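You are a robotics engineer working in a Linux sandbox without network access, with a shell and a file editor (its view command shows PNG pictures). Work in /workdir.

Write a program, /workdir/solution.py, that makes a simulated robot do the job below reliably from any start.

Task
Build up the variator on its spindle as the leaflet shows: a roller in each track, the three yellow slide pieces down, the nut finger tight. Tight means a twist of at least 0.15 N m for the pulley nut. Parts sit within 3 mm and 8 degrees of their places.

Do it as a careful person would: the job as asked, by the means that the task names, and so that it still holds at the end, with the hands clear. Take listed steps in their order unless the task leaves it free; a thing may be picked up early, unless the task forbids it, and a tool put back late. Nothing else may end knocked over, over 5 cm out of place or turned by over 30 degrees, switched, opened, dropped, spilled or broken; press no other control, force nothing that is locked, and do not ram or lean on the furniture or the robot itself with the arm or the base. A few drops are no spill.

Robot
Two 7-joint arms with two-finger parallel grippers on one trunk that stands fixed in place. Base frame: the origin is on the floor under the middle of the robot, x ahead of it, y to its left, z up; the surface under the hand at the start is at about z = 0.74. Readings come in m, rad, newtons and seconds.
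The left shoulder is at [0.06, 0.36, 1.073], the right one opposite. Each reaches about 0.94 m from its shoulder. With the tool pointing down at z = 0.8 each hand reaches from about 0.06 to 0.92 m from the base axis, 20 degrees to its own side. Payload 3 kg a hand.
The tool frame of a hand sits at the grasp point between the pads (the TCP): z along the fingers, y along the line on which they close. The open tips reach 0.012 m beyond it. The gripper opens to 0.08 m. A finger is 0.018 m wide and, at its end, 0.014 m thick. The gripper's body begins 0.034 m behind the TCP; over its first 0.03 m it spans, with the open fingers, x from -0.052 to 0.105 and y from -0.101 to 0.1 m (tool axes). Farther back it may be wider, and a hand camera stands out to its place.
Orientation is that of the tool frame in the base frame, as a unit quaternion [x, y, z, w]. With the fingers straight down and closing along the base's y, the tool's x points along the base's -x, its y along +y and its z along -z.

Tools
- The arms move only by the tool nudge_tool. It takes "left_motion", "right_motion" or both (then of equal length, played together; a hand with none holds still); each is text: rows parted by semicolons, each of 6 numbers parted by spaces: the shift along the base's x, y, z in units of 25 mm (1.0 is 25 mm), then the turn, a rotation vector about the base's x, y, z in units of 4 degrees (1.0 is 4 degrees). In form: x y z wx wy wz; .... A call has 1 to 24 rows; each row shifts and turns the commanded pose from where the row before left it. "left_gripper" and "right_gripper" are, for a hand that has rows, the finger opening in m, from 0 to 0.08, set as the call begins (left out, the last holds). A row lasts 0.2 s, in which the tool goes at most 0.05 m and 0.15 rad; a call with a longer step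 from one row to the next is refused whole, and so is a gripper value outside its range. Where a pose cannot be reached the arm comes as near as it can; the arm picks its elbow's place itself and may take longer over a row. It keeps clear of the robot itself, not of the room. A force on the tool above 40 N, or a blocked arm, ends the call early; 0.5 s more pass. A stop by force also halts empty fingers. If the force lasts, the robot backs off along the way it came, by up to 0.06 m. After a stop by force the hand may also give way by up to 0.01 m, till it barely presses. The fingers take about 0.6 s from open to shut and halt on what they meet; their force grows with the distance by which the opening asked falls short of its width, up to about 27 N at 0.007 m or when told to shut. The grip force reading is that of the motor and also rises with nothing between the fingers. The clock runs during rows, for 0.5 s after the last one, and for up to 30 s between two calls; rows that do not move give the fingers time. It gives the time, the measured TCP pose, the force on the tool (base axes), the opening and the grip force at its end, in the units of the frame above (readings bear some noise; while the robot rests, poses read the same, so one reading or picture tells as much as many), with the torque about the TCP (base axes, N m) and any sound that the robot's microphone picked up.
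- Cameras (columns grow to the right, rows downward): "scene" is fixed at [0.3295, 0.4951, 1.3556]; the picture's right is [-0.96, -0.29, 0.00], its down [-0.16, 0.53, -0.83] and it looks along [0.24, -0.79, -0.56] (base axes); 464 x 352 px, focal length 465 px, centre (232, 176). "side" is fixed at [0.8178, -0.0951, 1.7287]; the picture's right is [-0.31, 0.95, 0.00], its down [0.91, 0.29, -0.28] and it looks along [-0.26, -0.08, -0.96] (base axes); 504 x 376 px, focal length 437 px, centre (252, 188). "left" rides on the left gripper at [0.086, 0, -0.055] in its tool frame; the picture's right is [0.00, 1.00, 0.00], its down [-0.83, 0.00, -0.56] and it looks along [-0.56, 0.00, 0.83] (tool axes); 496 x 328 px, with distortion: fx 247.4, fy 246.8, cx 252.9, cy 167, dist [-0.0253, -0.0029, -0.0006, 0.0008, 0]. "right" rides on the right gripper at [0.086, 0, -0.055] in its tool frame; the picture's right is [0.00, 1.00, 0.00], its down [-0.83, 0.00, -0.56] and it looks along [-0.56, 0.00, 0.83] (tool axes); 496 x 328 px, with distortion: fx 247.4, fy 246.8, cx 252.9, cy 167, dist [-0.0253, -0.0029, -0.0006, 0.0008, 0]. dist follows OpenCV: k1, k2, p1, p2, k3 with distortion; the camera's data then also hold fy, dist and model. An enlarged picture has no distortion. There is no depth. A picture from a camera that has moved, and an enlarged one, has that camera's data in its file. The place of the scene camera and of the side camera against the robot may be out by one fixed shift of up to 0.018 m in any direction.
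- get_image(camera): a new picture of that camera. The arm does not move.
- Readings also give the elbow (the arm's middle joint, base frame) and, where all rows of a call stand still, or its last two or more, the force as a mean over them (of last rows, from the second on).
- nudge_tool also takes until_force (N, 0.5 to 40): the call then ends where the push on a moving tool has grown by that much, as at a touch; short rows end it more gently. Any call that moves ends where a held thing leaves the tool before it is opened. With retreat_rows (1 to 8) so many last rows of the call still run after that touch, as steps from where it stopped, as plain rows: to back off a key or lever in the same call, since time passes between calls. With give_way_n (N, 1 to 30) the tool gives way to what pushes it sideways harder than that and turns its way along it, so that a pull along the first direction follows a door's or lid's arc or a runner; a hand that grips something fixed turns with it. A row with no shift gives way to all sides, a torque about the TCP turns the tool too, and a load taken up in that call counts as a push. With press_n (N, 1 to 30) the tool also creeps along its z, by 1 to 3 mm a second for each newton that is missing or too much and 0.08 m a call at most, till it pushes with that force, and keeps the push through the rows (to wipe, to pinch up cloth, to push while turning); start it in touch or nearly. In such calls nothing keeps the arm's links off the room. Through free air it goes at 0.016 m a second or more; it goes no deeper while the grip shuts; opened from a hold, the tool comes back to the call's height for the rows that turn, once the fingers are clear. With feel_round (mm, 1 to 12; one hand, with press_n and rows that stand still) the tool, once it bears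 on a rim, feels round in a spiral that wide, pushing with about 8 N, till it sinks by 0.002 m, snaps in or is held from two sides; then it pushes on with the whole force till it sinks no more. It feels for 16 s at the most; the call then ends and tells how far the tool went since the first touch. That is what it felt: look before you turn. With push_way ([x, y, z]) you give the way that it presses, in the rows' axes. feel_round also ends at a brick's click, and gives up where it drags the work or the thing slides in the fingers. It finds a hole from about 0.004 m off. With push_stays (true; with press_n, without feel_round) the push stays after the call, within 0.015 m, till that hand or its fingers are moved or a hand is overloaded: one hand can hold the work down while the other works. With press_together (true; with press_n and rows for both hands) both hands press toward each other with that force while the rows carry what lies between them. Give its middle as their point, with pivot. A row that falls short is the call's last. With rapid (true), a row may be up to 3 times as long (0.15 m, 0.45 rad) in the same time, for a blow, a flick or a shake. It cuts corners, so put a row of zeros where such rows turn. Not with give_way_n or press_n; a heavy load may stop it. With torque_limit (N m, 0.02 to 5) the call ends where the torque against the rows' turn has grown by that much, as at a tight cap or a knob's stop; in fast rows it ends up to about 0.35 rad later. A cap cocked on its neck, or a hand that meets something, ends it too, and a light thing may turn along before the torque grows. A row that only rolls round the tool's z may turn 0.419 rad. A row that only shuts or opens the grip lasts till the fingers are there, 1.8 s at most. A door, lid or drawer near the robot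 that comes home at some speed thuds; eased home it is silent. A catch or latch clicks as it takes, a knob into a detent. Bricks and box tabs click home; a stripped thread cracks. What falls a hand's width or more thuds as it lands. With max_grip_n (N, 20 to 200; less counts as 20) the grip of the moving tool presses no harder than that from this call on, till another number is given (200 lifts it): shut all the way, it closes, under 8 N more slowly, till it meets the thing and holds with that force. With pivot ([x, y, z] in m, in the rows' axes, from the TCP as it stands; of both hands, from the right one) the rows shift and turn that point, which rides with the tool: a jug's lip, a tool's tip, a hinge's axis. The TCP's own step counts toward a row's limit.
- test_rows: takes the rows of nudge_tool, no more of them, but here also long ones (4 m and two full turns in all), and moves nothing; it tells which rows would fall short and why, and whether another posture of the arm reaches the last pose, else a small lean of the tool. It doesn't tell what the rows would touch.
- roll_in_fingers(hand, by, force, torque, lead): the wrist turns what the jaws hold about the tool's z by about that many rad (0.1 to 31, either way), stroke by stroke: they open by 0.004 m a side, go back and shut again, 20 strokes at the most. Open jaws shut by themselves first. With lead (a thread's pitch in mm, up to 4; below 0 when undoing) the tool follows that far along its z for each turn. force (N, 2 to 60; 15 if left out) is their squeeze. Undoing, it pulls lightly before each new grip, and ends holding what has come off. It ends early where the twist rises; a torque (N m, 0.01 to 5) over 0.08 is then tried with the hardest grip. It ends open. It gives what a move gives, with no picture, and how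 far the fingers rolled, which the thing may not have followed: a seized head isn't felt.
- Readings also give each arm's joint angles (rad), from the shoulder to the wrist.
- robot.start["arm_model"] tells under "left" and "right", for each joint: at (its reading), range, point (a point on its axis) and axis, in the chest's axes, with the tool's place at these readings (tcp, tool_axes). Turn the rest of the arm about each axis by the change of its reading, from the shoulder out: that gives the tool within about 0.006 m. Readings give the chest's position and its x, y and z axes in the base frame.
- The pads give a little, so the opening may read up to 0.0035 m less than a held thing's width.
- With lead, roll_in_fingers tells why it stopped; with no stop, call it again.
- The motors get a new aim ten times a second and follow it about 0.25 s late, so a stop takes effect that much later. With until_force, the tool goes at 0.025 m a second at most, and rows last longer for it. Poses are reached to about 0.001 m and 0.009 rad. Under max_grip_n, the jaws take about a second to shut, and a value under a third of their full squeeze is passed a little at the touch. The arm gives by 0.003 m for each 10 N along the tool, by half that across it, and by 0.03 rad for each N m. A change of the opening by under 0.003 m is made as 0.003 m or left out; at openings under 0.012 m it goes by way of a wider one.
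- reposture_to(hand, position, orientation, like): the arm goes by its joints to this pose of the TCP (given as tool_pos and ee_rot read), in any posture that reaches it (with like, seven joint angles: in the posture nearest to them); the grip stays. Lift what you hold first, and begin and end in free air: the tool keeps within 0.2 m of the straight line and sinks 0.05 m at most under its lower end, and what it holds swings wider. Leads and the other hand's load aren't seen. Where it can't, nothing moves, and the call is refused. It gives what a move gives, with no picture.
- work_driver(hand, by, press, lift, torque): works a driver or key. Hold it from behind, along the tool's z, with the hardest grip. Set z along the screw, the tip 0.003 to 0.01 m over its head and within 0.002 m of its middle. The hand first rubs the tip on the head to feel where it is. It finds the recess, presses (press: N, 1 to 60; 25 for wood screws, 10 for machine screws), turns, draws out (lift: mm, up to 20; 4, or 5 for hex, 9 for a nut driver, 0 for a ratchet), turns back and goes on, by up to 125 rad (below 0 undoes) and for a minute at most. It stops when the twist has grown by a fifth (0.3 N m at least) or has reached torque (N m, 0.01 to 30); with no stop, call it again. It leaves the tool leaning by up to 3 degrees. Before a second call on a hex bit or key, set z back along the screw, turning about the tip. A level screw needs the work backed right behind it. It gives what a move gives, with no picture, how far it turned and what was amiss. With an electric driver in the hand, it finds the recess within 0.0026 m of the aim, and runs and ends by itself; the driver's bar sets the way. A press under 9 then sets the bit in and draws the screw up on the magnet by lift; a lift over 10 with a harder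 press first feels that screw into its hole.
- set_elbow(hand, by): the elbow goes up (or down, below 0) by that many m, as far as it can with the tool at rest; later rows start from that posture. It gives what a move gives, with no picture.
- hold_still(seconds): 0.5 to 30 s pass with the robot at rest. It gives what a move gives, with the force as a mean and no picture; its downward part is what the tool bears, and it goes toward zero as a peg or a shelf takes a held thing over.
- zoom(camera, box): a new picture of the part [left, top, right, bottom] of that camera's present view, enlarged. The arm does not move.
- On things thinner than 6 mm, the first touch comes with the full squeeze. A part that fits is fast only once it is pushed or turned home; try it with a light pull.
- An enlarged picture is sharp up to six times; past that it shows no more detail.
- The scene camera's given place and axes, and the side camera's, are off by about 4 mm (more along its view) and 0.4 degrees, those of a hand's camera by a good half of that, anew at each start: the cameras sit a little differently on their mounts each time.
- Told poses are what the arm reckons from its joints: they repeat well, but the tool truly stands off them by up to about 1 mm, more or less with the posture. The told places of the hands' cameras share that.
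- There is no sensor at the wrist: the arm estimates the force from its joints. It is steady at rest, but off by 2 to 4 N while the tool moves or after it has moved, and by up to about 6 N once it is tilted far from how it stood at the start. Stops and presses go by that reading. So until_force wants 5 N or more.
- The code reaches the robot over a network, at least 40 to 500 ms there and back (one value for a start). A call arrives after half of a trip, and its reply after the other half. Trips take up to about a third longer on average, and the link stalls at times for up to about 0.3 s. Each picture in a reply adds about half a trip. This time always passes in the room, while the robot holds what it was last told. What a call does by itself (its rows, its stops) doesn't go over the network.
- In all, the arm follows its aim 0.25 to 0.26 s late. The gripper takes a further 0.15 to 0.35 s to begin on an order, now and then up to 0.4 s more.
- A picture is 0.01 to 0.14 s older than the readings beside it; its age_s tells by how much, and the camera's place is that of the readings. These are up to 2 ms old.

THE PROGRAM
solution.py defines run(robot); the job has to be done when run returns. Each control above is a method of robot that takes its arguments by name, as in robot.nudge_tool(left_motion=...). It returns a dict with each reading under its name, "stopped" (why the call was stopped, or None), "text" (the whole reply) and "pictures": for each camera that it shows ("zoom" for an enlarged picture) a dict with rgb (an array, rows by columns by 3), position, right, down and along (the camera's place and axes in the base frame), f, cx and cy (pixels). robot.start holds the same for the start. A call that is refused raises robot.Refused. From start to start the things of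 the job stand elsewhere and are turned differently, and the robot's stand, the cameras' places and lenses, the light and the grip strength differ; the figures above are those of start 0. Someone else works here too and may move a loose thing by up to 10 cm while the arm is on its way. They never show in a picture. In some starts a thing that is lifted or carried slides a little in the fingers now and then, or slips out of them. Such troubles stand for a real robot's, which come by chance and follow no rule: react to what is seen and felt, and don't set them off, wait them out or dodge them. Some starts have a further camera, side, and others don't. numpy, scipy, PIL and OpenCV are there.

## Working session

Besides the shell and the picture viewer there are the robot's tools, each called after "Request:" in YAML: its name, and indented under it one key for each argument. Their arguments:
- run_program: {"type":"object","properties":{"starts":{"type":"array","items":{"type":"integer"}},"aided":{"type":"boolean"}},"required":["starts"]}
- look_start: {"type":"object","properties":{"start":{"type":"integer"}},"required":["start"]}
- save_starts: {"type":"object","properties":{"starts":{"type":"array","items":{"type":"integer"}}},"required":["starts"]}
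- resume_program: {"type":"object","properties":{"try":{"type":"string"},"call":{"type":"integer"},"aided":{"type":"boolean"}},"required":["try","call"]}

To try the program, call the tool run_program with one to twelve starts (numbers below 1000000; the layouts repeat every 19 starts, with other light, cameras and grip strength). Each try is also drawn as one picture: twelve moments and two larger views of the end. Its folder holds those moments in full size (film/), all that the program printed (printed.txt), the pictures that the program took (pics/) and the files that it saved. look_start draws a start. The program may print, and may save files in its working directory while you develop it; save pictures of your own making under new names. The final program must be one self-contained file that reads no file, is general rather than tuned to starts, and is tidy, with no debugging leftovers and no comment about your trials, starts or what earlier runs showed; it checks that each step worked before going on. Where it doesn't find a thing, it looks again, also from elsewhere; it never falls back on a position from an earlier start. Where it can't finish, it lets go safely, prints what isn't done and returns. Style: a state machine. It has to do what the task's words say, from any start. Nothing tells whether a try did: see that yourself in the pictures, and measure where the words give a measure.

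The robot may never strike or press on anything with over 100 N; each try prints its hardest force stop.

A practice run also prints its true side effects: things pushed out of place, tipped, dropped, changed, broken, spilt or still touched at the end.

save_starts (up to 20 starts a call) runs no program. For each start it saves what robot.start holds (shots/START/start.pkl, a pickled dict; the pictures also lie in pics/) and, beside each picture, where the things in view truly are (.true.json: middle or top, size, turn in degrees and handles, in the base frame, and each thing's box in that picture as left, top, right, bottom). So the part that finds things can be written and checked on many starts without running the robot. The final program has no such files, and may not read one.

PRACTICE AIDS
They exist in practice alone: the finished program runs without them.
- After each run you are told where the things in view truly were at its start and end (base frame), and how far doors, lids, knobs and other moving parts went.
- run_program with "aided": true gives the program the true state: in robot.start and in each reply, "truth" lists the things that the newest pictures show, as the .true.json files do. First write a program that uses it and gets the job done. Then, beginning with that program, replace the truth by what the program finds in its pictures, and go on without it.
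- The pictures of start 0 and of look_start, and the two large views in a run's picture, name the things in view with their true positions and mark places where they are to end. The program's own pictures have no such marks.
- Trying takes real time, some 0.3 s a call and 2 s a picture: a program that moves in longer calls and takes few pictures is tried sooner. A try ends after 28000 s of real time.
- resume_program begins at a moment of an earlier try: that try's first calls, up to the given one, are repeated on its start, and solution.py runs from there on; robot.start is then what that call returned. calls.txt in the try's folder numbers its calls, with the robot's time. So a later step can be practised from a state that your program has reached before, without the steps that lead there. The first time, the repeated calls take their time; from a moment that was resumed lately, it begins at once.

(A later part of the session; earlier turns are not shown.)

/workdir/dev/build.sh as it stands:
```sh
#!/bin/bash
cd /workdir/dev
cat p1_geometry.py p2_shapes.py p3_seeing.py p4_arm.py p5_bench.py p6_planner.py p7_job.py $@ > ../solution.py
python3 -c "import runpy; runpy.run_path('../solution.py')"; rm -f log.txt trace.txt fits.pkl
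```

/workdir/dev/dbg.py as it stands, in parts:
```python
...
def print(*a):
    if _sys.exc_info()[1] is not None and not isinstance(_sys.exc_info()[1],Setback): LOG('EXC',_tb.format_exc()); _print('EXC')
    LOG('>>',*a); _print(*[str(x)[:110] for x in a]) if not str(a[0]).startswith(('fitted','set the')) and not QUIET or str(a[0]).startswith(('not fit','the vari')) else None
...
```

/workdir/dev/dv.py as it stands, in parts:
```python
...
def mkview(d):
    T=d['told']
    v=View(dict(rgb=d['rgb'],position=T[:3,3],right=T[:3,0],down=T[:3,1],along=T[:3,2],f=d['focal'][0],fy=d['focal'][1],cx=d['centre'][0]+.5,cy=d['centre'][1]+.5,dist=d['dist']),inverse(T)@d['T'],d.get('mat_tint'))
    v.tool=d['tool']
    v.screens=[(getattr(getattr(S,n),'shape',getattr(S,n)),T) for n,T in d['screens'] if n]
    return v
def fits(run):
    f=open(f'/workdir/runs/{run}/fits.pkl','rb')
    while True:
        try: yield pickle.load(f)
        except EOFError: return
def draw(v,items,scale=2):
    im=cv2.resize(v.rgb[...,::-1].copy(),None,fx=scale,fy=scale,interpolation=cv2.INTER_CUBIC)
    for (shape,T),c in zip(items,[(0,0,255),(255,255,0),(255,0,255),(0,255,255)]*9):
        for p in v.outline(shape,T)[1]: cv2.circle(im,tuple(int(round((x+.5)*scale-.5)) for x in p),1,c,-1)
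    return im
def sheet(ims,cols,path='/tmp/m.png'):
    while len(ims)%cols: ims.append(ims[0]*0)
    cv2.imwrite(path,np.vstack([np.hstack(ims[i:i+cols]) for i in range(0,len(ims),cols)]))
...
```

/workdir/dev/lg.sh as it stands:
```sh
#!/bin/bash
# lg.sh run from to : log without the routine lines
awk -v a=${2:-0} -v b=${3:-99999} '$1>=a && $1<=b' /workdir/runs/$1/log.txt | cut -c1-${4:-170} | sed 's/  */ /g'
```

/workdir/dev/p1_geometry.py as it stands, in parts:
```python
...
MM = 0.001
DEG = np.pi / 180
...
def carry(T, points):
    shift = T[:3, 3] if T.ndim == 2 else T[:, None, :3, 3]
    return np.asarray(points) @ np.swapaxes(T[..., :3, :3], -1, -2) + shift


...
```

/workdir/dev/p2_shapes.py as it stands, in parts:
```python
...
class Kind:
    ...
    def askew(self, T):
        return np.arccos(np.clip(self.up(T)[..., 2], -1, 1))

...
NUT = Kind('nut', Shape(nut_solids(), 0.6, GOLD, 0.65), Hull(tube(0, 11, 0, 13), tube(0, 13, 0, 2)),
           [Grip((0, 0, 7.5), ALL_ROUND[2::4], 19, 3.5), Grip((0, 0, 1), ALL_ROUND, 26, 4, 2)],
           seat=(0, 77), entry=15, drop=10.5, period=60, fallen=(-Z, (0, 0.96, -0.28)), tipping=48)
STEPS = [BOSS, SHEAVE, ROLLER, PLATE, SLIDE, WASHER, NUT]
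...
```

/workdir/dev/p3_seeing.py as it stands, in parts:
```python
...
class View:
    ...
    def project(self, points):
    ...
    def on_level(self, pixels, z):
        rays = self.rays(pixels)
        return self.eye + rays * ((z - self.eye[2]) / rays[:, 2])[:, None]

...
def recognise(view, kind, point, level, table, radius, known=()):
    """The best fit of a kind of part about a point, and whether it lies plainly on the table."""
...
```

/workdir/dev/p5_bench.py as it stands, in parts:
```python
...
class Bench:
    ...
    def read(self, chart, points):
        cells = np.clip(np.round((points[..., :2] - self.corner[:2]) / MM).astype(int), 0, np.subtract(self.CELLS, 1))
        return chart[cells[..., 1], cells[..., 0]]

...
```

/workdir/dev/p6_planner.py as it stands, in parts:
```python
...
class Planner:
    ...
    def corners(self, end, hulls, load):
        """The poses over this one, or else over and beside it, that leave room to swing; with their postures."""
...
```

```bash
cd /workdir/dev; sed -n 1,300p p7_job.py
```

```text
# ---------------------------------------------------------------- the job

TABLE = 0.74
OVERVIEWS = [((0.52, -0.24, 1.04), 10), ((0.45, -0.10, 1.08), 10), ((0.45, -0.38, 1.08), 10), ((0.58, -0.24, 1.10), 0)]
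CALIBRATION_VIEWS = [(0.05, 0.21, 0), (-0.05, 0.21, 0), (0, 0.13, -60), (0, 0.13, 0), (0, 0.13, 60), (0, 0.13, 120),
                     (0, 0.13, 180), (0, 0.21, 150), (0, 0.21, 60)]
SURVEY_VIEWS = [((-0.08, -0.04, 0.29), 0, 15), ((0, -0.04, 0.29), 0, 0), ((0.03, 0, 0.27), 180, 15),
                ((0.05, 0.15, 0.27), 0, 10), ((0.05, -0.17, 0.27), 0, 10), ((-0.06, 0.15, 0.29), 60, 10)]
THREAD_PITCH = 1.25
FLAT = 11 * MM
TIGHT = 0.15
FIRM = 0.8
MISHAPS = (Setback, ValueError, IndexError, cv2.error)
MOST_SETBACKS = 40
MOST_GRASPS = 60
MOST_SECOND_LOOKS = 4
MOST_SCREWINGS = 20


class Job:
    """The state machine: each state is a method that gives the next state, and a Setback leads to recover."""

    def __init__(self, robot):
        self.arm, self.other_arm = Arm(robot, 'right'), Arm(robot, 'left')
        self.bench = self.planner = None
        self.grasp = self.part = self.held = self.taken = self.seat = None
        self.calibrated = self.inspected = False
        self.cleared, self.spots_taken = set(), []
        self.setbacks = self.grasps = self.screwings = self.looks = self.second_looks = self.vain_surveys = 0

    def run(self):
        state = self.make_way
        while state:
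            try:
                state = state()
            except MISHAPS as setback:
                print(f'{state.__name__}: {setback}')
                self.setbacks += 1
                state = self.recover if self.setbacks < MOST_SETBACKS else self.give_up

    # ------------------------------------------------ moving and looking

    def travel(self, target):
        """Takes the hand, and what it holds, clear of everything to a pose."""
        arm, bench = self.arm, self.bench
        load = carry(self.held, self.part.kind.skin) if arm.held_gap else NOTHING
        hulls = bench.obstacles(self.part if arm.held_gap else None)
        step = difference(arm.aim, target)
        if np.linalg.norm(step[:3]) < 15 * MM and np.linalg.norm(step[3:]) < 6 * DEG:
            return arm.move(target) if step.any() else None
        routes = [self.planner.route(arm.aim, target, hulls, load)]
        if not routes[0]:
            above = pointing_down(bench.fixture[:3, 3] + (0, 0, 0.24), 30 * DEG)
            routes = [self.planner.route(arm.aim, above, hulls, load), self.planner.route(above, target, hulls, load)]
        if not all(routes):
            raise Setback('there is no clear way for the hand')
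        for first, second, angles in routes:
            if first[2, 3] > arm.aim[2, 3] + 1 * MM:
                arm.move(first)
            arm.swing(second, angles)
        if arm.aim[2, 3] > target[2, 3] + 1 * MM and arm.creep(target):
            raise Setback('the hand touched something on its way down')
        return None

    def picture(self, shape, T, margin, target=None):
        """An enlarged picture of a shape, which knows what may stand in front of it; target is the part that it is."""
        view = self.arm.look_at(carry(T, shape.corners), margin)
        in_hand = self.part if self.arm.held_gap else None
        view.screens += [(FIXTURE, self.bench.fixture)]
        view.screens += [(part.kind.shape, view.tool @ self.held if part is in_hand else part.pose)
                         for part in self.bench.parts if part is not target and (part.seated or part is in_hand)]
        return view

    def observe(self, part, margin, unlike=None):
        self.travel(self.planner.viewpoint(part, unlike))
        return self.picture(part.kind.shape, part.pose, margin, part)

    def measure(self, part, unlike=None):
        """Finds the pose of a loose part anew; tells how far it lies from where it was thought to be."""
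        bench, kind = self.bench, part.kind
        view = self.observe(part, 12 * MM, unlike)
        level = bench.table if part.on_table else carry(part.pose, kind.shape.corners)[:, 2].min()
        fit, on_table = recognise(view, kind, part.middle, level, bench.table, 12 * MM, [part.pose])
        if fit.score < SURE:
            bench.forget([part])
            raise Setback(f'the {kind.name} is not where it was')
        moved = np.linalg.norm(carry(fit.pose, kind.shape.middle) - part.middle)
        part.pose, part.on_table = fit.pose, on_table
        if not on_table:
            views = [view, self.observe(part, 8 * MM, view.eye)]
            part.pose = refine(views, kind.shape, fit.pose, FREE, spin=kind.spin).pose
        return moved

    def identify(self, eye, place, kinds):
        """Enlarges a patch of the survey and adds the part that it shows, if that is one not yet known."""
        bench, found = self.bench, []
        size = max(kind.shape.radius for kind in kinds)
        view = self.arm.look_at(place + ring(size, 0, 8), 18 * MM)
        view.screens += [(FIXTURE, bench.fixture)]
        view.screens += [(part.kind.shape, part.pose) for part in bench.parts if part.seated]
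        for level in bench.levels(eye, place):
            for kind in kinds:
                point = view.on_level(view.project(place), level + np.ptp(kind.shape.corners[:, 2]) * 0.65)[0]
                fit, on_table = recognise(view, kind, point, level, bench.table, 10 * MM + size / 5)
                if fit.score > SURE:
                    fallen = kind.askew(fit.pose) > 40 * DEG
                    found.append(Part(kind, fit.pose, on_table=on_table, score=fit.score * (0.55 if fallen else 1)))
        found = list(filter(bench.possible, found))
        if found:
            bench.add(max(found, key=lambda part: part.score))

    def see_in_hand(self):
        """Measures how the part sits in the fingers, unless something hides it; tells whether it may be there."""
        kind = self.part.kind
        view = self.picture(kind.shape, self.arm.tool @ self.held, 7 * MM, self.part)
        if view.share_in_sight(kind.shape, view.tool @ self.held) < 0.4:
            return True
        tilts = [0] if kind.spin is Y else [0, 8, -8, 18, -18, 30, -30]
        guesses = [view.tool @ pose(TIP / 2 * Z, tilt * DEG * Y) @ pose(-TIP / 2 * Z) @ self.held for tilt in tilts]
        fit = best_fit(view, kind.shape, guesses, 8 * MM, (4, 0.5, 4, 1, 10, 3), view.tool[:3, :3], kind.spin)
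        if fit.score > SURE:
            doubt = (7 if kind is ROLLER else 2) * MM
            self.held = inverse(view.tool) @ view.drawn_toward(kind.shape, fit.pose, view.tool @ self.taken, doubt)
        return fit.score > SURE

    def see_sheave(self):
        """Measures the sheave anew, as it turns freely on the boss, and the plate while no slide piece ties it."""
        bench = self.bench
        sheave, plates = bench.seated(SHEAVE)[0], bench.seated(PLATE)
        view = self.picture(SHEAVE.shape, sheave.pose, 3 * MM, sheave)
        for turns in ([0, 3, -3], range(-57, 60, 6)):
            guesses = [sheave.pose @ pose(turn=turn * DEG * UP) for turn in turns]
            if plates:
                centre = refine([view], SHEAVE.shape, sheave.pose, (1, 1, 0.01, 0.01, 0.01, 0.01)).pose
                fits = [refine([view], RIBS, upright(*centre[:3, 3], yaw_of(T)), TURNING) for T in guesses]
                fit = max(fits, key=lambda fit: fit.score)
            else:
                fit = best_fit(view, SHEAVE.shape, guesses, 1.5 * MM, (1, 1, 0.01, 0.01, 0.01, 3), tries=2)
            if fit.score > SURE + 0.05 and bench.off_spindle(fit.pose[:3, 3]) < 2.5 * MM:
                for part in bench.seated(ROLLER) + bench.seated(SLIDE) + plates + [sheave]:
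                    part.pose = fit.pose @ inverse(sheave.pose) @ part.pose
                break
        if plates and not bench.seated(SLIDE):
            view.screens = [screen for screen in view.screens if screen[0] is not PLATE.shape] + [(RIBS, sheave.pose)]
            guesses = [bench.own_seat(plates[0]) @ pose(turn=turn * DEG * UP) for turn in (0, 2, -2, 4, -4)]
            plates[0].pose = best_fit(view, PLATE.shape, guesses, 1 * MM, (1, 1, 0.01, 0.01, 0.01, 3), tries=5).pose

    def sits_right(self, part, view):
        """Measures a part at its seat and marks it as seated, loose or gone; the nut is loose till it is tight."""
        kind, bench = part.kind, self.bench
        seat = bench.own_seat(part)
        start = upright(*seat[:3, 3], yaw_of(seat if kind.seat[0] else part.pose))
        if kind.seat[0]:
            turns = [np.zeros(3)] + [15 * DEG * axis for axis in ([X, -X] if kind is ROLLER else [X, -X, Y, -Y])]
        else:
            turns = np.outer(np.arange(0, kind.period or 1, 10) * DEG, UP)
        guesses = [raised(start, height * MM) @ pose(turn=turn)
                   for height in np.arange(0, kind.entry + 1, 4 + kind.entry / 6) for turn in turns]
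        fit = best_fit(view, kind.shape, guesses, 3 * MM, (3, 3, 3, 3, 3, 5), spin=kind.spin)
        fit = max(fit, refine([view], kind.shape, start, LEVEL, spin=kind.spin), key=lambda fit: fit.score)
        part.seated = False
        if fit.score < (SURE if kind.seat[0] else PLAIN) or not bench.possible(Part(kind, fit.pose)):
            bench.forget([part])
            return False
        part.pose = view.drawn_toward(kind.shape, fit.pose, start, (3 if kind is SLIDE else 1) * MM)
        part.on_table = False
        miss = np.linalg.norm(part.middle - carry(start, kind.shape.middle))
        turned = max(kind.askew(fit.pose), kind.twist(fit.pose, seat))
        if fit.score < PLAIN or miss > 2.2 * MM or turned > 7 * DEG:
            return False
        part.pose, part.seated = upright(*seat[:3, 3], yaw_of(fit.pose)), kind is not NUT
        return True

    def nut_is_down(self):
        return self.sits_right(self.part, self.picture(NUT.shape, self.part.pose, 10 * MM, self.part))

    def let_go(self, width):
        self.arm.open_to(self.arm.gap + width)
        self.arm.move(raised(self.arm.aim, HOVER))

    # ------------------------------------------------ getting to know the bench

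    def make_way(self):
        self.other_arm.move(pointing_down((0.30, 0.28, 1.06)), 30 * MM)
        return self.find_spindle

    def find_spindle(self):
        arm = self.arm
        for position, pitch in OVERVIEWS:
            overview = pointing_down(position, 0, pitch * DEG)
            arm.swing(overview, arm.chain.solve(overview[None])[0][0])
            view = arm.look()
            pixels = np.mgrid[0.1:0.91:0.08, 0.08:0.7:0.1].reshape(2, -1).T * (view.width, view.height)
            rough = [slide_over(view, FIXTURE, upright(*place), 45 * MM) for place in view.on_level(pixels, TABLE)]
            for guess in sorted(rough, key=lambda fit: -fit.score)[:5]:
                close = arm.look_at(carry(guess.pose, FIXTURE.corners), 20 * MM)
                guesses = [guess.pose @ pose(turn=turn * DEG * UP) for turn in range(-40, 50, 10)]
                fit = best_fit(close, FIXTURE, guesses, 12 * MM, (10, 10, 3, 0.1, 0.1, 5))
                if fit.score > 0.45:
                    mat = np.concatenate([ring(radius * MM, 0) for radius in range(80, 180, 10)])
                    around = view.project(carry(fit.pose, mat))
                    arm.mat_tint = np.median(view.sample(view.tint(), around[view.inside(around)][None])[0], axis=0)
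                    self.bench = Bench(upright(*fit.pose[:3, 3], yaw_of(fit.pose)))
                    self.planner = Planner(arm, self.bench)
                    return self.calibrate
        print('the spindle is nowhere to be seen')
        return self.give_up

    def calibrate(self):
        arm, fixture, views = self.arm, self.bench.fixture, []
        arm.open_to(30 * MM)
        for aside, height, yaw in CALIBRATION_VIEWS:
            self.travel(pointing_down(fixture[:3, 3] + (0, aside, height), yaw * DEG))
            views.append(arm.look_at(carry(fixture, FIXTURE.corners)))
            arm.learn_mount(views[-1])
        self.travel(pointing_down(fixture[:3, 3] + SURVEY_VIEWS[0][0]))
        fingers = arm.look_at(carry(arm.tool, both_fingers(TIP_SKIN, arm.gap)), 7 * MM)
        fit, mount_error = calibrate(views, fixture)
        fingers.correct(mount_error)
        lift = camera_lift(fingers, arm.gap)
        if fit.score < SURE or lift is None:
            raise Setback('the pictures of the fixture and the fingers do not agree')
        arm.mount_error, self.calibrated = inverse(fingers.told) @ raised(fingers.T, lift), True
        self.bench = Bench(raised(fit.pose, lift))
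        self.planner = Planner(arm, self.bench)
        return self.survey

    def survey(self):
        """Finds all loose parts anew, from more and more sides while one is missing."""
        bench, sights = self.bench, []
        for offset, yaw, pitch in SURVEY_VIEWS:
            if len(sights) >= 2 and not any(bench.missing(kind) for kind in STEPS):
                break
            self.travel(pointing_down(bench.fixture[:3, 3] + offset, yaw * DEG, pitch * DEG))
            views = self.arm.look_over()
            sights.append((bench.chart(views), views[0].eye))
            if len(sights) == 1:
                bench.forget(bench.loose())
            if len(sights) <= 2:
                bench.outline_table([chart for chart, _ in sights])
            tried = []
            while len(tried) < 30:
                patch = next(((place, kinds) for place, kinds in bench.patches(*sights[-1])
                              if any(map(bench.missing, kinds))
                              and all(np.linalg.norm(place - other) > 4 * MM for other in tried)), None)
                if not patch:
                    break
                tried.append(patch[0])
                self.identify(views[0].eye, *patch)
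        bench.note_litter(sights)
        self.spots_taken = []
        kind = bench.due()
        self.vain_surveys = 0 if bench.loose(kind) else self.vain_surveys + 1
        if self.vain_surveys and kind and kind.count == 1:
            bench.parts.append(Part(kind, bench.seats(kind)[0]))
            self.sits_right(bench.parts[-1], self.observe(bench.parts[-1], 20 * MM))
        return self.choose

    # ------------------------------------------------ one part

    def choose(self):
        """Decides which part to take next, and how."""
        bench, planner, kind = self.bench, self.planner, self.bench.due()
        if kind is PLATE and not self.inspected:
            return self.inspect
        if kind is None:
            return self.finish
        parts = bench.loose(kind)
        if not parts and self.vain_surveys < 2:
            return self.survey
        for part in parts:
            if bench.nearly_seated(part) and part.rechecks < 4 and kind is not NUT:
                part.rechecks += 1
                self.part = part
                return self.press_home if kind.seat[0] else self.check
        self.looks = 0
        self.grasp = self.in_the_way() if kind is SHEAVE else planner.best_grasp(list(filter(bench.on_variator, parts)))
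        self.grasp = self.grasp or planner.best_grasp(parts)
        if not self.grasp:
            near = [other for other in bench.loose() for part in parts if other is not part
                    and np.linalg.norm(other.middle - part.middle) < other.kind.shape.radius + 60 * MM]
            self.grasp = planner.best_grasp(near, fetch=True)
        if not self.grasp and parts and self.second_looks < MOST_SECOND_LOOKS:
            return self.look_again
        if not self.grasp or self.grasps >= MOST_GRASPS:
            print(f'the {kind.name} ' + ('cannot be taken' if parts else 'is nowhere to be seen'))
            return self.give_up
        self.part = self.grasp.part
        return self.approach

    def in_the_way(self):
        """A grasp for a part that the variator would shut in, and that can still be moved; or None."""
        for part in self.bench.loose():
            if part.kind is not SHEAVE and self.bench.off_spindle(part.middle) < 0.17 and part not in self.cleared:
                later = self.planner.best_grasp([part], at_its_turn=True)
                if not later or later.cost > DETOUR + EASY:
                    now = self.planner.best_grasp([part], fetch=True)
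                    if now and (not later or now.cost < later.cost - 5):
```

```bash
cd /workdir/dev; sed -n 300,600p p7_job.py
```

```text
                    if now and (not later or now.cost < later.cost - 5):
                        return now
                self.cleared.add(part)
        return None

    def look_again(self):
        """Measures the parts that are due from elsewhere, as there seems to be no grasp for them."""
        self.second_looks += 1
        for part in self.bench.loose(self.bench.due()):
            self.measure(part, (self.arm.tool @ self.arm.mount)[:3, 3])
        return self.choose

    def approach(self):
        """Hovers over the part, measures it from there and plans the grasp anew."""
        bench, part, kind = self.bench, self.part, self.part.kind
        part.missed.append(self.grasp.tool)
        self.travel(self.grasp.hover)
        moved = self.measure(part)
        part.missed.pop()
        before = self.grasp
        self.grasp = self.planner.best_grasp([part], fetch=kind is not bench.due())
        self.looks += 1
        if not self.grasp:
            return self.choose
        elsewhere = moved > 6 * MM or np.linalg.norm(difference(before.tool, self.grasp.tool)[3:]) > 40 * DEG
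        return self.approach if elsewhere and part.on_table and self.looks < 3 else self.take

    def take(self):
        arm, bench, part, kind, grasp = self.arm, self.bench, self.part, self.part.kind, self.grasp
        self.grasps += 1
        part.missed.append(grasp.tool)
        self.travel(grasp.hover)
        arm.open_to(grasp.opening)
        arm.settle(grasp.hover, (0, 0, 0))
        way = unit(grasp.tool[:3, 3] - grasp.hover[:3, 3])
        low = carry(grasp.tool, both_fingers(TIP_SKIN, grasp.width))[:, 2].min() < bench.floor(part) + 1.2 * MM
        arm.creep(pose(way * (HOVER + 3 * MM * (low or kind is SHEAVE))) @ arm.aim)
        if (grasp.tool[:3, 3] - arm.tool[:3, 3]) @ way > 2 * MM:
            raise Setback(f'the hand met something above the {kind.name}')
        self.held = self.taken = inverse(arm.tool) @ grasp.pose
        if not self.see_in_hand() or np.linalg.norm(difference(self.taken, self.held)[:2] / (3 * MM, 4 * MM)) > 1:
            raise Setback(f'the {kind.name} is not between the fingers')
        stop, gap = arm.open_to(0), arm.gap
        if stop or not (min(grip.width for grip in kind.grips) - 3.5) * MM < gap < grasp.width + 1.2 * MM:
            arm.open_to(grasp.opening)
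            raise Setback(stop or f'the fingers shut to {gap / MM:.1f} mm on the {kind.name}')
        self.taken[1, 3] -= carry(self.taken, np.multiply(kind.grips[0].centre, MM))[1] * grasp.direct
        self.held, arm.held_gap, self.seat = self.taken, arm.gap, None
        part.missed.pop()
        part.rechecks = 0
        if kind is NUT and grasp.direct and bench.off_spindle(part.middle) < 3 * MM:
            return self.screw
        return self.lift

    def lift(self):
        """Takes the part out from under the rim of the fixture, if it lies there, and up."""
        arm, bench, part, grasp = self.arm, self.bench, self.part, self.grasp
        under = 58 * MM - bench.off_spindle(carry(part.pose, part.kind.shape.corners)).min()
        if part.on_table and under > 0:
            outward = unit((part.middle - bench.fixture[:3, 3]) * (1, 1, 0))
            arm.move(pose(outward * under + 0.7 * MM * UP) @ arm.aim, 3 * MM)
        arm.move(pose((grasp.hover - grasp.tool)[:3, 3] / 2) @ arm.aim, 5 * MM)
        return self.fit if grasp.direct else self.set_aside

    def set_aside(self):
        """Sets the held part down where it can be taken better."""
        arm, part, kind = self.arm, self.part, self.part.kind
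        self.see_in_hand()
        tool = self.planner.putting_down(part, self.held, arm.gap, self.spots_taken)
        if tool is None:
            print(f'there is no place to set the {kind.name} down')
            return self.give_up
        self.spots_taken.append(carry(tool @ self.held, kind.shape.middle))
        self.travel(raised(tool, 30 * MM))
        arm.creep(raised(tool, -3 * MM))
        if arm.tool[2, 3] > tool[2, 3] + 5 * MM:
            raise Setback(f'the {kind.name} met something above the table')
        part.pose, part.on_table = kind.at_rest(arm.tool @ self.held, self.bench.table), True
        self.cleared.add(part)
        self.let_go(SPARE)
        print(f'set the {kind.name} aside')
        return self.choose

    def nearest_seat(self):
        """The free seat to which the hand can take the held part with the least turn, or None."""
        seats = self.bench.free_seats(self.part)
        angles, fine = self.planner.workable(seats @ inverse(self.held))
        turn = np.abs(angles[:, 6] - (self.arm.angles[6] if self.part.kind.seat[0] else 0))
        return seats[np.argmin(np.where(fine, turn, np.inf))] if fine.any() else None

    def fit(self):
        """Carries the part over its seat, measures both, and lowers it till it bears."""
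        arm, bench, part, kind = self.arm, self.bench, self.part, self.part.kind
        self.seat = self.nearest_seat()
        if self.seat is None:
            return self.set_aside
        self.travel(raised(self.seat @ inverse(self.held), (kind.entry + 22) * MM))
        for aside in np.outer([0, 0.8 * MM, -0.8 * MM], Y if kind is ROLLER else X):
            if not self.see_in_hand():
                raise Setback(f'the {kind.name} does not show in the fingers')
            shift = difference(self.taken, self.held)
            slid, tilted = np.linalg.norm(shift[:3]) / MM, np.linalg.norm(shift[3:5]) / DEG
            if slid > (2.5 if kind is ROLLER else 3.5) or tilted > 6:
                raise Setback(f'the {kind.name} sits {slid:.1f} mm and {tilted:.0f} degrees off in the fingers')
            if kind.seat[0]:
                self.see_sheave()
                seats = bench.free_seats(part)
                self.seat = seats[np.argmin(np.linalg.norm(seats[:, :3, 3] - self.seat[:3, 3], axis=1))]
            elif kind is not PLATE:
                self.seat = upright(*self.seat[:3, 3], yaw_of(arm.tool @ self.held))
            tool = self.seat @ pose(aside) @ inverse(self.held)
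            arm.move(raised(tool, arm.aim[2, 3] - tool[2, 3]))
            over = raised(tool, (kind.entry + 3) * MM)
            if not arm.creep(over):
                arm.settle(over, self.held[:3, 3])
                if kind is SLIDE:
                    self.turn_to_notch(tool)
                arm.creep(raised(arm.aim, tool[2, 3] - 3 * MM - arm.aim[2, 3]))
            height = arm.tool[2, 3] - tool[2, 3]
            if height < kind.drop * MM:
                part.pose = self.seat
                if kind is NUT:
                    return self.screw
                self.let_go(4 * MM if kind is ROLLER else 8 * MM)
                return self.check
            print(f'the {kind.name} stopped {height / MM:.1f} mm above its seat')
            arm.move(raised(arm.aim, (kind.entry + 22) * MM - height), 5 * MM)
        raise Setback(f'the {kind.name} does not go down')

    def turn_to_notch(self, tool):
        """Where a rib stands off the middle of the plate's notch, turns the sheave by the slide piece on that rib."""
        arm, sheave, plate = self.arm, self.bench.seated(SHEAVE)[0], self.bench.seated(PLATE)[0]
        off = wrapped(yaw_of(plate.pose) - yaw_of(sheave.pose), PLATE.period * DEG)
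        if abs(off) > 1.5 * DEG and not arm.creep(raised(arm.aim, tool[2, 3] + 8.5 * MM - arm.aim[2, 3])):
            turn = sheave.pose @ pose(turn=off * UP) @ inverse(sheave.pose)
            arm.move(turn @ arm.aim, 1.5 * MM)
            sheave.pose, self.seat = turn @ sheave.pose, turn @ self.seat

    def check(self):
        part = self.part
        self.seat = None
        view = self.observe(part, 6 * MM + part.kind.entry * MM / 4)
        if part.kind is ROLLER:
            self.see_sheave()
        if not self.sits_right(part, view):
            raise Setback(f'the {part.kind.name} does not sit right')
        print(f'fitted the {part.kind.name}')
        return self.choose

    def press_home(self):
        """Presses lightly with the fingertips on a part that has caught on its way down, and strokes it upright."""
        arm, part, kind = self.arm, self.part, self.part.kind
        place = (kind.grips[0].centre[0] * MM, 0, kind.shape.corners[:, 2].max() + TIP)
        tools = self.bench.own_seat(part) @ np.array([pointing_down(place, yaw) for yaw in (np.pi, 0)])
        lean = kind.up(part.pose) * (10 * MM, 10 * MM, 0) * (kind is ROLLER)
        tool = pose(lean * (part.rechecks % 2)) @ tools[np.argmax(self.planner.workable(tools)[1])]
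        self.travel(raised(tool, HOVER))
        arm.open_to(0)
        arm.creep(raised(tool, -2 * MM))
        if arm.tool[2, 3] > tool[2, 3] + 1.5 * MM and np.linalg.norm(lean) > 1 * MM:
            arm.play(arm.line(pose(-2 * lean) @ arm.aim, 1 * MM), press_n=5)
            arm.aim = arm.tool
        arm.move(raised(arm.aim, HOVER))
        return self.check

    def screw(self):
        """Runs the nut down its thread, stroke by stroke; if it binds on the way, it is undone a little."""
        arm, nut, down, binds = self.arm, self.part, False, 0
        arm.held_gap, self.seat = None, None
        while self.screwings < MOST_SCREWINGS:
            self.screwings += 1
            stop = arm.call('roll_in_fingers', hand='right', by=25, force=15, torque=0.2, lead=THREAD_PITCH)
            was_down, down = down, self.nut_is_down()
            if down and (stop or was_down):
                return self.tighten
            if nut not in self.bench.parts or stop and 'hold nothing' in stop:
                break
            binds = binds + 1 if stop else 0
            if binds == 2:
                arm.call('roll_in_fingers', hand='right', by=-4, force=30, lead=-THREAD_PITCH)
                binds = 0
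        arm.open_to(NUT.grips[0].width * MM + SPARE)
        raise Setback('the nut does not screw down')

    def tighten(self):
        """Turns the nut by its flats with the full squeeze, till the wrist feels a firm twist or the jaws give.

        To lever the jaws apart takes a twist of at least the squeeze times the length of a flat.
        """
        arm, nut, grip = self.arm, self.part, NUT.grips[0]
        place = np.multiply(grip.centre, MM) + (TIP - grip.bite * MM) * UP
        tools = nut.pose @ np.array([pointing_down(place, yaw) for yaw in YAWS[::4]])
        stroke = pose(turn=24 * DEG * Z)
        angles, fine = arm.chain.solve(tools)
        fine &= arm.chain.solve(tools @ stroke)[1]
        tool = tools[np.argmin(np.where(fine, np.abs(angles[:, 6] - arm.angles[6]), np.inf))]
        arm.open_to(grip.width * MM + SPARE)
        arm.move(tool, 3 * MM)
        arm.settle(tool, (0, 0, 0))
        tight = False
        if not arm.open_to(0) and arm.gap > (grip.width - 2.3) * MM:
            on_flats, squeeze = arm.gap, arm.reading['right_gripper_force']
            stop = arm.play(arm.line(arm.aim @ stroke, 1 * MM), torque_limit=FIRM)
            tight = 'torque grew' in stop if stop else arm.gap > on_flats + 0.8 * MM and squeeze * FLAT > TIGHT
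        arm.open_to(grip.width * MM + SPARE)
        if not (self.nut_is_down() and tight):
            return self.screw
        nut.seated = True
        arm.move(raised(arm.aim, HOVER))
        print('tightened the nut')
        return self.choose

    def inspect(self):
        """Looks at the rollers once more before the plate covers them."""
        self.see_sheave()
        for part in self.bench.seated(ROLLER):
            if not self.sits_right(part, self.observe(part, 6 * MM)):
                raise Setback('a roller no longer sits right')
        self.inspected = True
        return self.choose

    # ------------------------------------------------ setbacks and the end

    def recover(self):
        arm = self.arm
        if not self.calibrated:
            return self.find_spindle
        if arm.aim[2, 3] < self.bench.table + 0.15:
            arm.play(arm.line(backed(arm.aim, 30 * MM), 5 * MM))
        if arm.held_gap:
            return self.set_aside
        if self.seat is not None:
            self.part.pose, self.seat = self.seat, None
            if self.sits_right(self.part, self.observe(self.part, 20 * MM)):
                return self.choose
        at_hand = self.part in self.bench.loose() and self.bench.on_variator(self.part)
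        return self.choose if at_hand and len(self.part.missed) < 2 else self.survey

    def give_up(self):
        arm = self.arm
        try:
            if arm.held_gap:
                arm.creep(raised(arm.aim, self.bench.table - arm.aim[2, 3]))
                self.let_go(SPARE)
        except MISHAPS as setback:
            print(f'give_up: {setback}')
        return self.finish

    def finish(self):
        bench = self.bench
        try:
            if bench:
                self.travel(pointing_down(bench.fixture[:3, 3] + (-0.02, 0, 0.2)))
                self.picture(SHEAVE.shape, bench.seats(SHEAVE)[0], 20 * MM)
        except MISHAPS as setback:
            print(f'finish: {setback}')
        undone = [kind.name for kind in STEPS if not bench or len(bench.seated(kind)) < kind.count]
        print('not fitted: ' + ', '.join(undone) if undone else 'the variator is built up and the nut is tight')


def run(robot):
    Job(robot).run()
```

```bash
cd /workdir/dev; cat dv.py; cat > /tmp/a7.py <<'E'
from dv import *
import time
ims=[]
for t,name,T,score,ok,d in fits('045_start73'):
    if name=='nut rec' and t>1000 and score>0.2:
        v=mkview(d); m=carry(T,NUT.shape.middle)
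        if m[2]>0.775: continue
        p=v.on_level(v.project(m),0.7402+np.ptp(NUT.shape.corners[:,2])*.65)[0]
        out=[]
        for lean in (0,25):
            NUT.lean=lean; t0=time.time()
            f,on=recognise(v,NUT,p,0.7402,0.7402,10*MM+NUT.shape.radius/5)
            out.append((round(f.score,2),round(NUT.askew(f.pose)/DEG),(carry(f.pose,NUT.shape.middle)*1000).round().tolist(),on,round(time.time()-t0,1)))
        print(round(t),round(score,2),round(NUT.askew(T)/DEG),(m*1000).round(),out)
        ims.append(draw(v,[(NUT.shape,f.pose)],1))
sheet([cv2.resize(i,None,fx=.6,fy=.6) for i in ims[:16]],4)
E
PYTHONPATH=.:$PYTHONPATH python3 /tmp/a7.py
```

```text
"""offline helpers"""
import sys,pickle,glob,os,types,numpy as np,cv2,json
src=''.join(open(f).read() for f in sorted(glob.glob('/workdir/dev/'+os.environ.get('OLD','')+'p[1-7]_*.py')))
S=types.ModuleType('S'); sys.modules['S']=S
exec(compile(src,'S','exec'),S.__dict__)
globals().update({k:v for k,v in S.__dict__.items() if not k.startswith('__')})
np.set_printoptions(precision=1,suppress=True,linewidth=200)
KIND={k.name+s:k for k in STEPS for s in ('',' rec',' fit')}
def six(T,U=np.eye(4)):
    d=difference(U,T); return np.r_[d[:3]/MM,d[3:]/DEG]
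def mkview(d):
    T=d['told']
    v=View(dict(rgb=d['rgb'],position=T[:3,3],right=T[:3,0],down=T[:3,1],along=T[:3,2],f=d['focal'][0],fy=d['focal'][1],cx=d['centre'][0]+.5,cy=d['centre'][1]+.5,dist=d['dist']),inverse(T)@d['T'],d.get('mat_tint'))
    v.tool=d['tool']
    v.screens=[(getattr(getattr(S,n),'shape',getattr(S,n)),T) for n,T in d['screens'] if n]
    return v
def fits(run):
    f=open(f'/workdir/runs/{run}/fits.pkl','rb')
    while True:
        try: yield pickle.load(f)
        except EOFError: return
def draw(v,items,scale=2):
    im=cv2.resize(v.rgb[...,::-1].copy(),None,fx=scale,fy=scale,interpolation=cv2.INTER_CUBIC)
    for (shape,T),c in zip(items,[(0,0,255),(255,255,0),(255,0,255),(0,255,255)]*9):
        for p in v.outline(shape,T)[1]: cv2.circle(im,tuple(int(round((x+.5)*scale-.5)) for x in p),1,c,-1)
    return im
def sheet(ims,cols,path='/tmp/m.png'):
    while len(ims)%cols: ims.append(ims[0]*0)
    cv2.imwrite(path,np.vstack([np.hstack(ims[i:i+cols]) for i in range(0,len(ims),cols)]))
def job(run,name='first.pkl'):
    d=pickle.load(open(f'/workdir/runs/{run}/{name}','rb'))
    robot=types.SimpleNamespace(start=d['start'])
    j=Job(robot); j.arm.reading=d['reading']; j.arm.aim=j.arm.tool; j.arm.mount=d['mount']; j.arm.mount_error=d['mount_error']; j.arm.mat_tint=d['mat_tint']
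    b=j.bench=Bench(d['fixture']); b.parts=[Part(KIND[n],*r) for n,*r in d['parts']]; b.boards=[Board(*x) for x in d['boards']]
    b.wall,b.top,b.litter,b.free=d['wall'],d['top'],d['litter'].astype(float),d['free'].astype(float)
    j.planner=Planner(j.arm,b); return j
def g_(g): return None if not g else (g.part.kind.name,round(float(g.cost)),'direct' if g.direct else 'fetch',(g.tool[:3,3]*1000).round().tolist(),'yaw',round(yaw_of(g.tool@DOWN)/DEG),'lean',round(tilt_of(g.tool@DOWN)/DEG))
NAMES={'pulley boss':BOSS,'sliding sheave':SHEAVE,'roller weight':ROLLER,'ramp plate':PLATE,'slide piece':SLIDE,'pulley washer':WASHER,'pulley nut':NUT}
def truth(k):
    things=[]
    for f in glob.glob(f'/workdir/shots/{k}/pics/*.true.json'):
        for t in json.load(open(f))['things']:
            if not any(t['name']==o['name'] and np.allclose(t['centre'],o['centre'],atol=.002) for o in things): things.append(t)
    return things
def mock(k):
    start=pickle.load(open(f'/workdir/shots/{k}/start.pkl','rb'))
    j=Job(types.SimpleNamespace(start=start)); th=truth(k)
    sp=sorted([t['centre'] for t in th if t['name']=='steel plate']); y0=sp[0][1]-.302
    xy=np.array([t['centre'][:2] for t in th if t['name'] in NAMES])
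    x0=max([sp[0][0]+d for d in (.143,.018,-.107)],key=lambda x:np.abs(xy-(x,y0)).max(1).min()-0.1*abs(xy[:,0].mean()-x))
    b=j.bench=Bench(upright(x0,y0,.74)); b.wall=y0-.35
    b.boards=[Board(upright(x0+.238,y0+.47,.74),.15),Board(upright(max(x0+.18,xy[xy[:,1]<y0+.17,0].max()+.03),y0-.05,.74),.216)]
    for t in th:
        if t['name']=='leaflet' and t['centre'][1]<y0+.25:
            yaw=(t['yaw']+90)*DEG; b.boards.append(Board(upright(t['centre'][0]-.0913*np.cos(yaw),t['centre'][1]-.0913*np.sin(yaw),.74,yaw),.216))
        if t['name'] in NAMES:
            kind=NAMES[t['name']]; T=upright(0,0,0,(t['yaw']+(30 if kind in (SHEAVE,PLATE,NUT) else 0))*DEG)
            b.parts.append(Part(kind,kind.standing(pose(np.array(t['centre'])-carry(T,kind.shape.middle))@T,b.table)))
    cells=b.places(np.mgrid[0:660,0:840].T)
    b.top=(cells[...,0]>x0-.23)&(cells[...,1]>b.wall)&(cells[...,1]<y0+.24)&(cells[...,0]<x0+.17)
    b.free=distance_to(~b.top)
    j.planner=Planner(j.arm,b); return j
1013 0.45 180 [ 692. -179.  747.] [(0.43, 180, [692.0, -179.0, 747.0], True, 1.3), (0.71, 33, [692.0, -180.0, 753.0], False, 1.6)]
1058 0.25 106 [ 677. -182.  751.] [(0.29, 106, [685.0, -182.0, 751.0], True, 1.1), (0.8, 33, [691.0, -180.0, 754.0], False, 1.1)]
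1073 0.45 180 [ 692. -179.  747.] [(0.44, 180, [692.0, -179.0, 747.0], True, 1.3), (0.61, 31, [693.0, -179.0, 752.0], False, 1.7)]
1085 0.4 180 [ 693. -180.  747.] [(0.4, 180, [693.0, -180.0, 747.0], True, 0.9), (0.69, 33, [692.0, -180.0, 753.0], False, 1.1)]
1097 0.37 180 [ 689. -179.  747.] [(0.37, 180, [689.0, -179.0, 747.0], True, 1.0), (0.7, 33, [692.0, -181.0, 753.0], False, 1.2)]
1105 0.36 180 [ 692. -182.  747.] [(0.43, 180, [694.0, -179.0, 747.0], True, 1.1), (0.69, 33, [692.0, -180.0, 753.0], False, 1.3)]
1114 0.42 180 [ 694. -179.  747.] [(0.43, 180, [694.0, -179.0, 747.0], True, 1.3), (0.71, 33, [692.0, -180.0, 753.0], False, 1.5)]
1132 0.46 180 [ 692. -179.  747.] [(0.46, 180, [692.0, -179.0, 747.0], True, 1.3), (0.62, 31, [692.0, -180.0, 752.0], False, 1.7)]
1174 0.35 180 [ 693. -179.  747.] [(0.41, 180, [693.0, -179.0, 747.0], True, 1.0), (0.69, 33, [691.0, -180.0, 754.0], False, 1.1)]
1182 0.3 180 [ 692. -182.  747.] [(0.3, 180, [692.0, -182.0, 747.0], True, 1.1), (0.41, 31, [693.0, -180.0, 754.0], False, 1.2)]
1190 0.4 180 [ 693. -178.  747.] [(0.4, 180, [693.0, -178.0, 747.0], True, 0.9), (0.71, 33, [691.0, -179.0, 754.0], False, 1.0)]
1222 0.67 0 [ 702. -273.  747.] [(0.66, 0, [701.0, -273.0, 747.0], True, 0.9), (0.66, 0, [701.0, -273.0, 747.0], True, 1.1)]
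```

View /tmp/m.png

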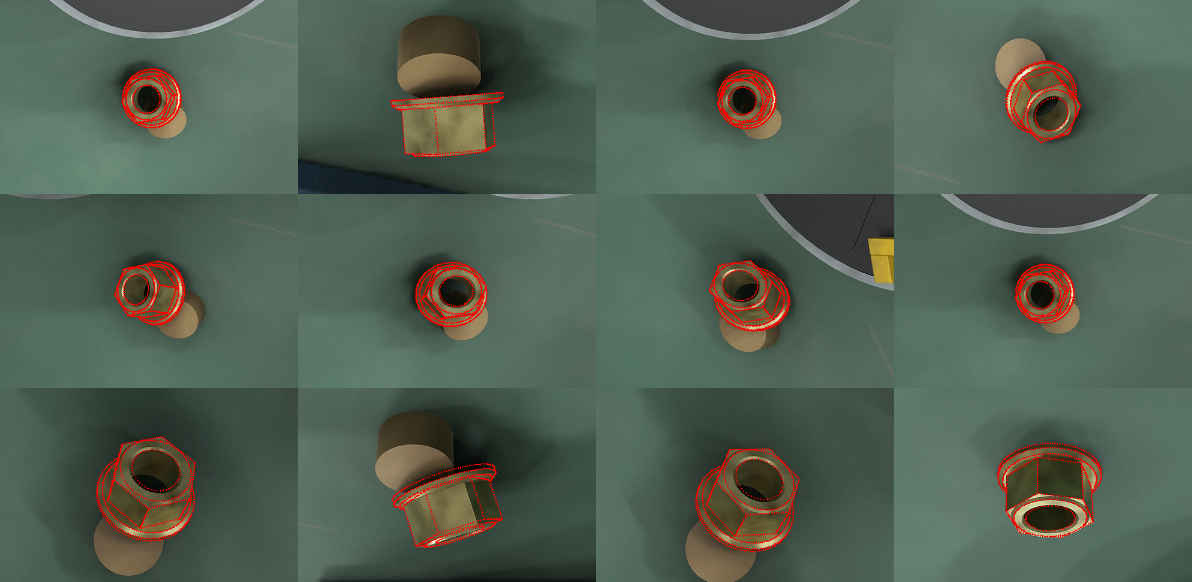

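```bash
cd /workdir/dev; cat > /tmp/a8.py <<'E'
from dv import *
import time
n=0; diff=0
for r in sorted(glob.glob('/workdir/runs/04[015]*/fits.pkl')):
    run=r.split('/')[-2]
    if run in('040_start22','045_start73'): continue
    for t,name,T,score,ok,d in fits(run):
        if name=='nut rec':
            m=carry(T,NUT.shape.middle)
            if m[2]>0.77: continue
            v=mkview(d)
            p=v.on_level(v.project(m),0.7402+np.ptp(NUT.shape.corners[:,2])*.65)[0]
            out=[]
            for lean in (0,25):
                NUT.lean=lean
                f,on=recognise(v,NUT,p,0.7402,0.7402,10*MM+NUT.shape.radius/5)
                out.append((round(f.score,2),round(NUT.askew(f.pose)/DEG),(carry(f.pose,NUT.shape.middle)*1000).round().tolist(),on))
            n+=1
            if abs(out[0][0]-out[1][0])>0.05 and max(out[0][0],out[1][0])>0.22 or (out[0][3]!=out[1][3] and max(out[0][0],out[1][0])>0.28):
                diff+=1; print(run,round(t),round(score,2),out,flush=True)
print(n,diff)
E
PYTHONPATH=.:$PYTHONPATH timeout 570 python3 /tmp/a8.py
```

```text
040_start19 32 0.26 [(0.25, 106, [558.0, -89.0, 751.0], True), (0.3, 106, [563.0, -83.0, 745.0], False)]
040_start33 466 0.39 [(0.28, 106, [657.0, -146.0, 751.0], True), (0.23, 0, [661.0, -143.0, 747.0], True)]
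045_start67 557 0.32 [(0.49, 180, [545.0, -223.0, 747.0], True), (0.32, 0, [548.0, -226.0, 747.0], True)]
045_start72 68 0.27 [(0.27, 106, [647.0, -265.0, 751.0], True), (0.29, 34, [654.0, -261.0, 745.0], False)]
246 4
```

```bash
cd /workdir/dev; cat > /tmp/a9.py <<'E'
from dv import *
ims=[]
for run,tt in (('045_start67',557),('040_start19',32),('045_start72',68),('040_start33',466)):
  for t,name,T,score,ok,d in fits(run):
    if name=='nut rec' and round(t)==tt and score>0.25:
        v=mkview(d); m=carry(T,NUT.shape.middle)
        p=v.on_level(v.project(m),0.7402+np.ptp(NUT.shape.corners[:,2])*.65)[0]
        for lean in (0,25):
            NUT.lean=lean
            f,on=recognise(v,NUT,p,0.7402,0.7402,10*MM+NUT.shape.radius/5)
            ims.append(draw(v,[(NUT.shape,f.pose)],1)); print(run,t,lean,round(f.score,2),round(NUT.askew(f.pose)/DEG))
sheet([cv2.resize(i,None,fx=.6,fy=.6) for i in ims[:16]],4)
E
PYTHONPATH=.:$PYTHONPATH python3 /tmp/a9.py; ./lg.sh 045_start67 540 640 170 | head -50
```

```text
045_start67 556.6 0 0.7 0
045_start67 556.6 25 0.7 0
045_start67 556.6 0 0.49 180
045_start67 556.6 25 0.32 0
040_start19 31.8 0 0.27 180
040_start19 31.8 25 0.27 180
040_start19 31.8 0 0.74 0
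040_start19 31.8 25 0.74 0
040_start19 31.8 0 0.25 106
040_start19 31.8 25 0.3 106
040_start19 31.8 0 0.23 106
040_start19 31.8 25 0.23 106
045_start72 68.1 0 0.27 106
045_start72 68.1 25 0.29 34
040_start33 466.2 0 0.28 106
040_start33 466.2 25 0.23 0
040_start33 466.2 0 0.26 180
040_start33 466.2 25 0.26 180
 545 134 in hand True 0.59 [-0.3 -0.2 -0.4 0.2 -0.1 0.2]
 547 134 taken 29.2
 550 135 in hand True 0.62 [-0.4 -0.9 -0.5 0.2 -0.2 -0.3]
 552 135 >> set_aside: the part left the fingers
 557 143 looks sliding sheave 0.12 False
 557 145 looks ramp plate 0.66 True
 557 146 looks slide piece 0.34 True
 557 147 looks nut 0.7 True
 557 148 looks slide piece 0.68 True
 557 149 looks nut 0.22 True
 557 151 looks slide piece 0.71 True
 557 153 looks nut 0.32 True
 557 154 looks boss 0.19 True
 557 154 looks washer 0.24 False
 557 155 looks boss 0.2 True
 557 155 looks washer 0.29 False
 583 157 looks slide piece 0.67 True
 583 158 looks nut 0.24 True
 583 158 looks boss 0.22 True
 583 159 looks washer 0.27 False
 583 160 looks boss 0.23 True
 583 160 looks washer 0.64 True
 583 160 survey [] [('ramp ', 468, -403, 748, -1, 0, 0.66), ('nut', 400, -46, 747, -5, 0, 0.7), ('slide', 279, -162, 748, 70, 0, 0.68), ('slide', 547, -228, 748, 74, 0
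 583 160 choose approach ('ramp plate', 2, 'direct', [469.0, -403.0, 759.0], 'yaw', -76, 'lean', 0)
 594 162 looks ramp plate 0.64 False
 599 163 approach take [ 468.2 -402. 741.9 -0.2 -0.1 -0.5] False ('ramp plate', 1, 'direct', [468.0, -402.0, 760.0], 'yaw', -15, 'lean', 0)
 607 163 in hand True 0.69 [-0.2 -0.1 -0.2 -0.1 0.2 -0. ]
 610 163 taken 29.2
 618 164 in hand True 0.69 [-0.1 0. -0.2 -0.2 0.1 -0.1]
 627 164 creep True [ 0.1 -0.2 3.9 0.3 -0.2 0.1] [-0.4 0. 0.4]
 630 164 let go at [-0.6 0.3 1.3 0.2 -0.2 0.1]
 630 166 sits ramp plate True 0.58 [-0. 0.5 0.5 0.6 -0.5]
 630 166 >> fitted the ramp plate
 630 166 choose approach ('slide piece', 46, 'direct', [625.0, -199.0, 761.0], 'yaw', 50, 'lean', 0)
 635 167 looks slide piece 0.73 True
 635 167 approach take [ 625.6 -198.4 740.9 0. 0. 50. ] True ('slide piece', 42, 'direct', [626.0, -198.0, 761.0], 'yaw', 50, 'lean', 0)
```

View /tmp/m.png

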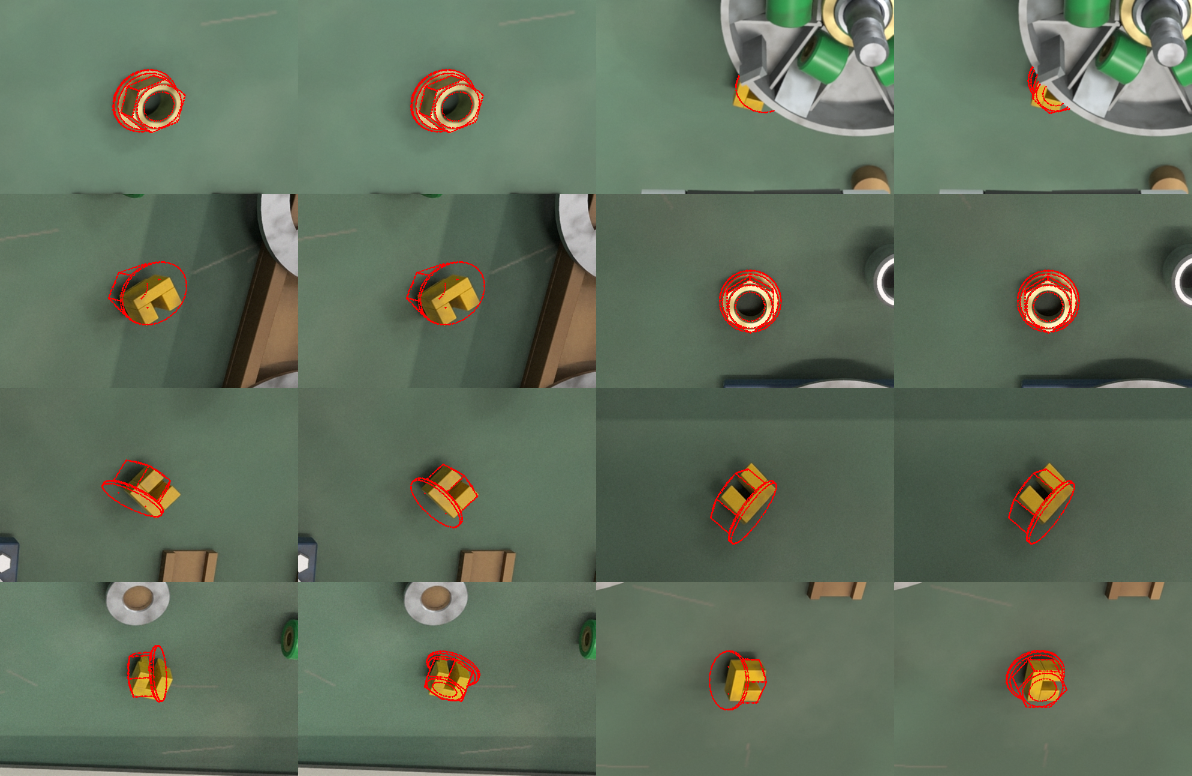

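```bash
cd /workdir/dev; python3 - <<'E'
s=open('p2_shapes.py').read()
old="fallen=(-Z, (0, 0.96, -0.28)), tipping=48)"
assert old in s
s=s.replace(old,"fallen=(-Z, (0, 0.96, -0.28)), lean=25, tipping=48)")
open('p2_shapes.py','w').write(s)
E
./build.sh dbg.py; awk 'length>120' p?_*.py; grep -n "\.lean" p?_*.py; ./lg.sh 045_start73 960 1030 170 | head -30
```

```text
p2_shapes.py:199:        poses = ready + [pose(turn=self.lean * DEG * axis) @ T for T in ready for axis in ring(1, 0, 8) if self.lean]
p3_seeing.py:236:    tries = rough[:6 if kind.fallen or kind.lean else 3]
 963 225 in hand True 0.66 [-0.7 -0.2 -0.9 -0.2 0.7 0. ]
 972 225 creep True [ 0.3 0.5 3.8 -0.1 0.1 0.1] [-0.8 0.7 0.3]
 975 225 let go at [-0.5 0. 0.9 -0.1 -0. 0.1]
 975 226 sits washer True 0.86 [ 0.5 0.4 1.1 0.2 -0.2]
 975 226 >> fitted the washer
 975 226 choose approach ('nut', 6, 'direct', [727.0, -231.0, 757.0], 'yaw', 169, 'lean', 0)
 981 227 looks nut 0.66 True
 981 227 approach take [ 724.1 -231.5 740.3 -0. -0. 48.9] True ('nut', 0, 'direct', [724.0, -231.0, 757.0], 'yaw', 169, 'lean', 0)
 990 228 in hand True 0.78 [-0.5 -0.7 -0.6 -0.1 -0. -0.1]
 992 228 taken 18.5
 997 228 >> fit: the part left the fingers
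 1002 229 sits nut False 0.0 [-3.1 -0.3 0.1 1.5 23.3]
 1013 232 looks slide piece 0.35 True
 1013 233 looks nut 0.45 True
```

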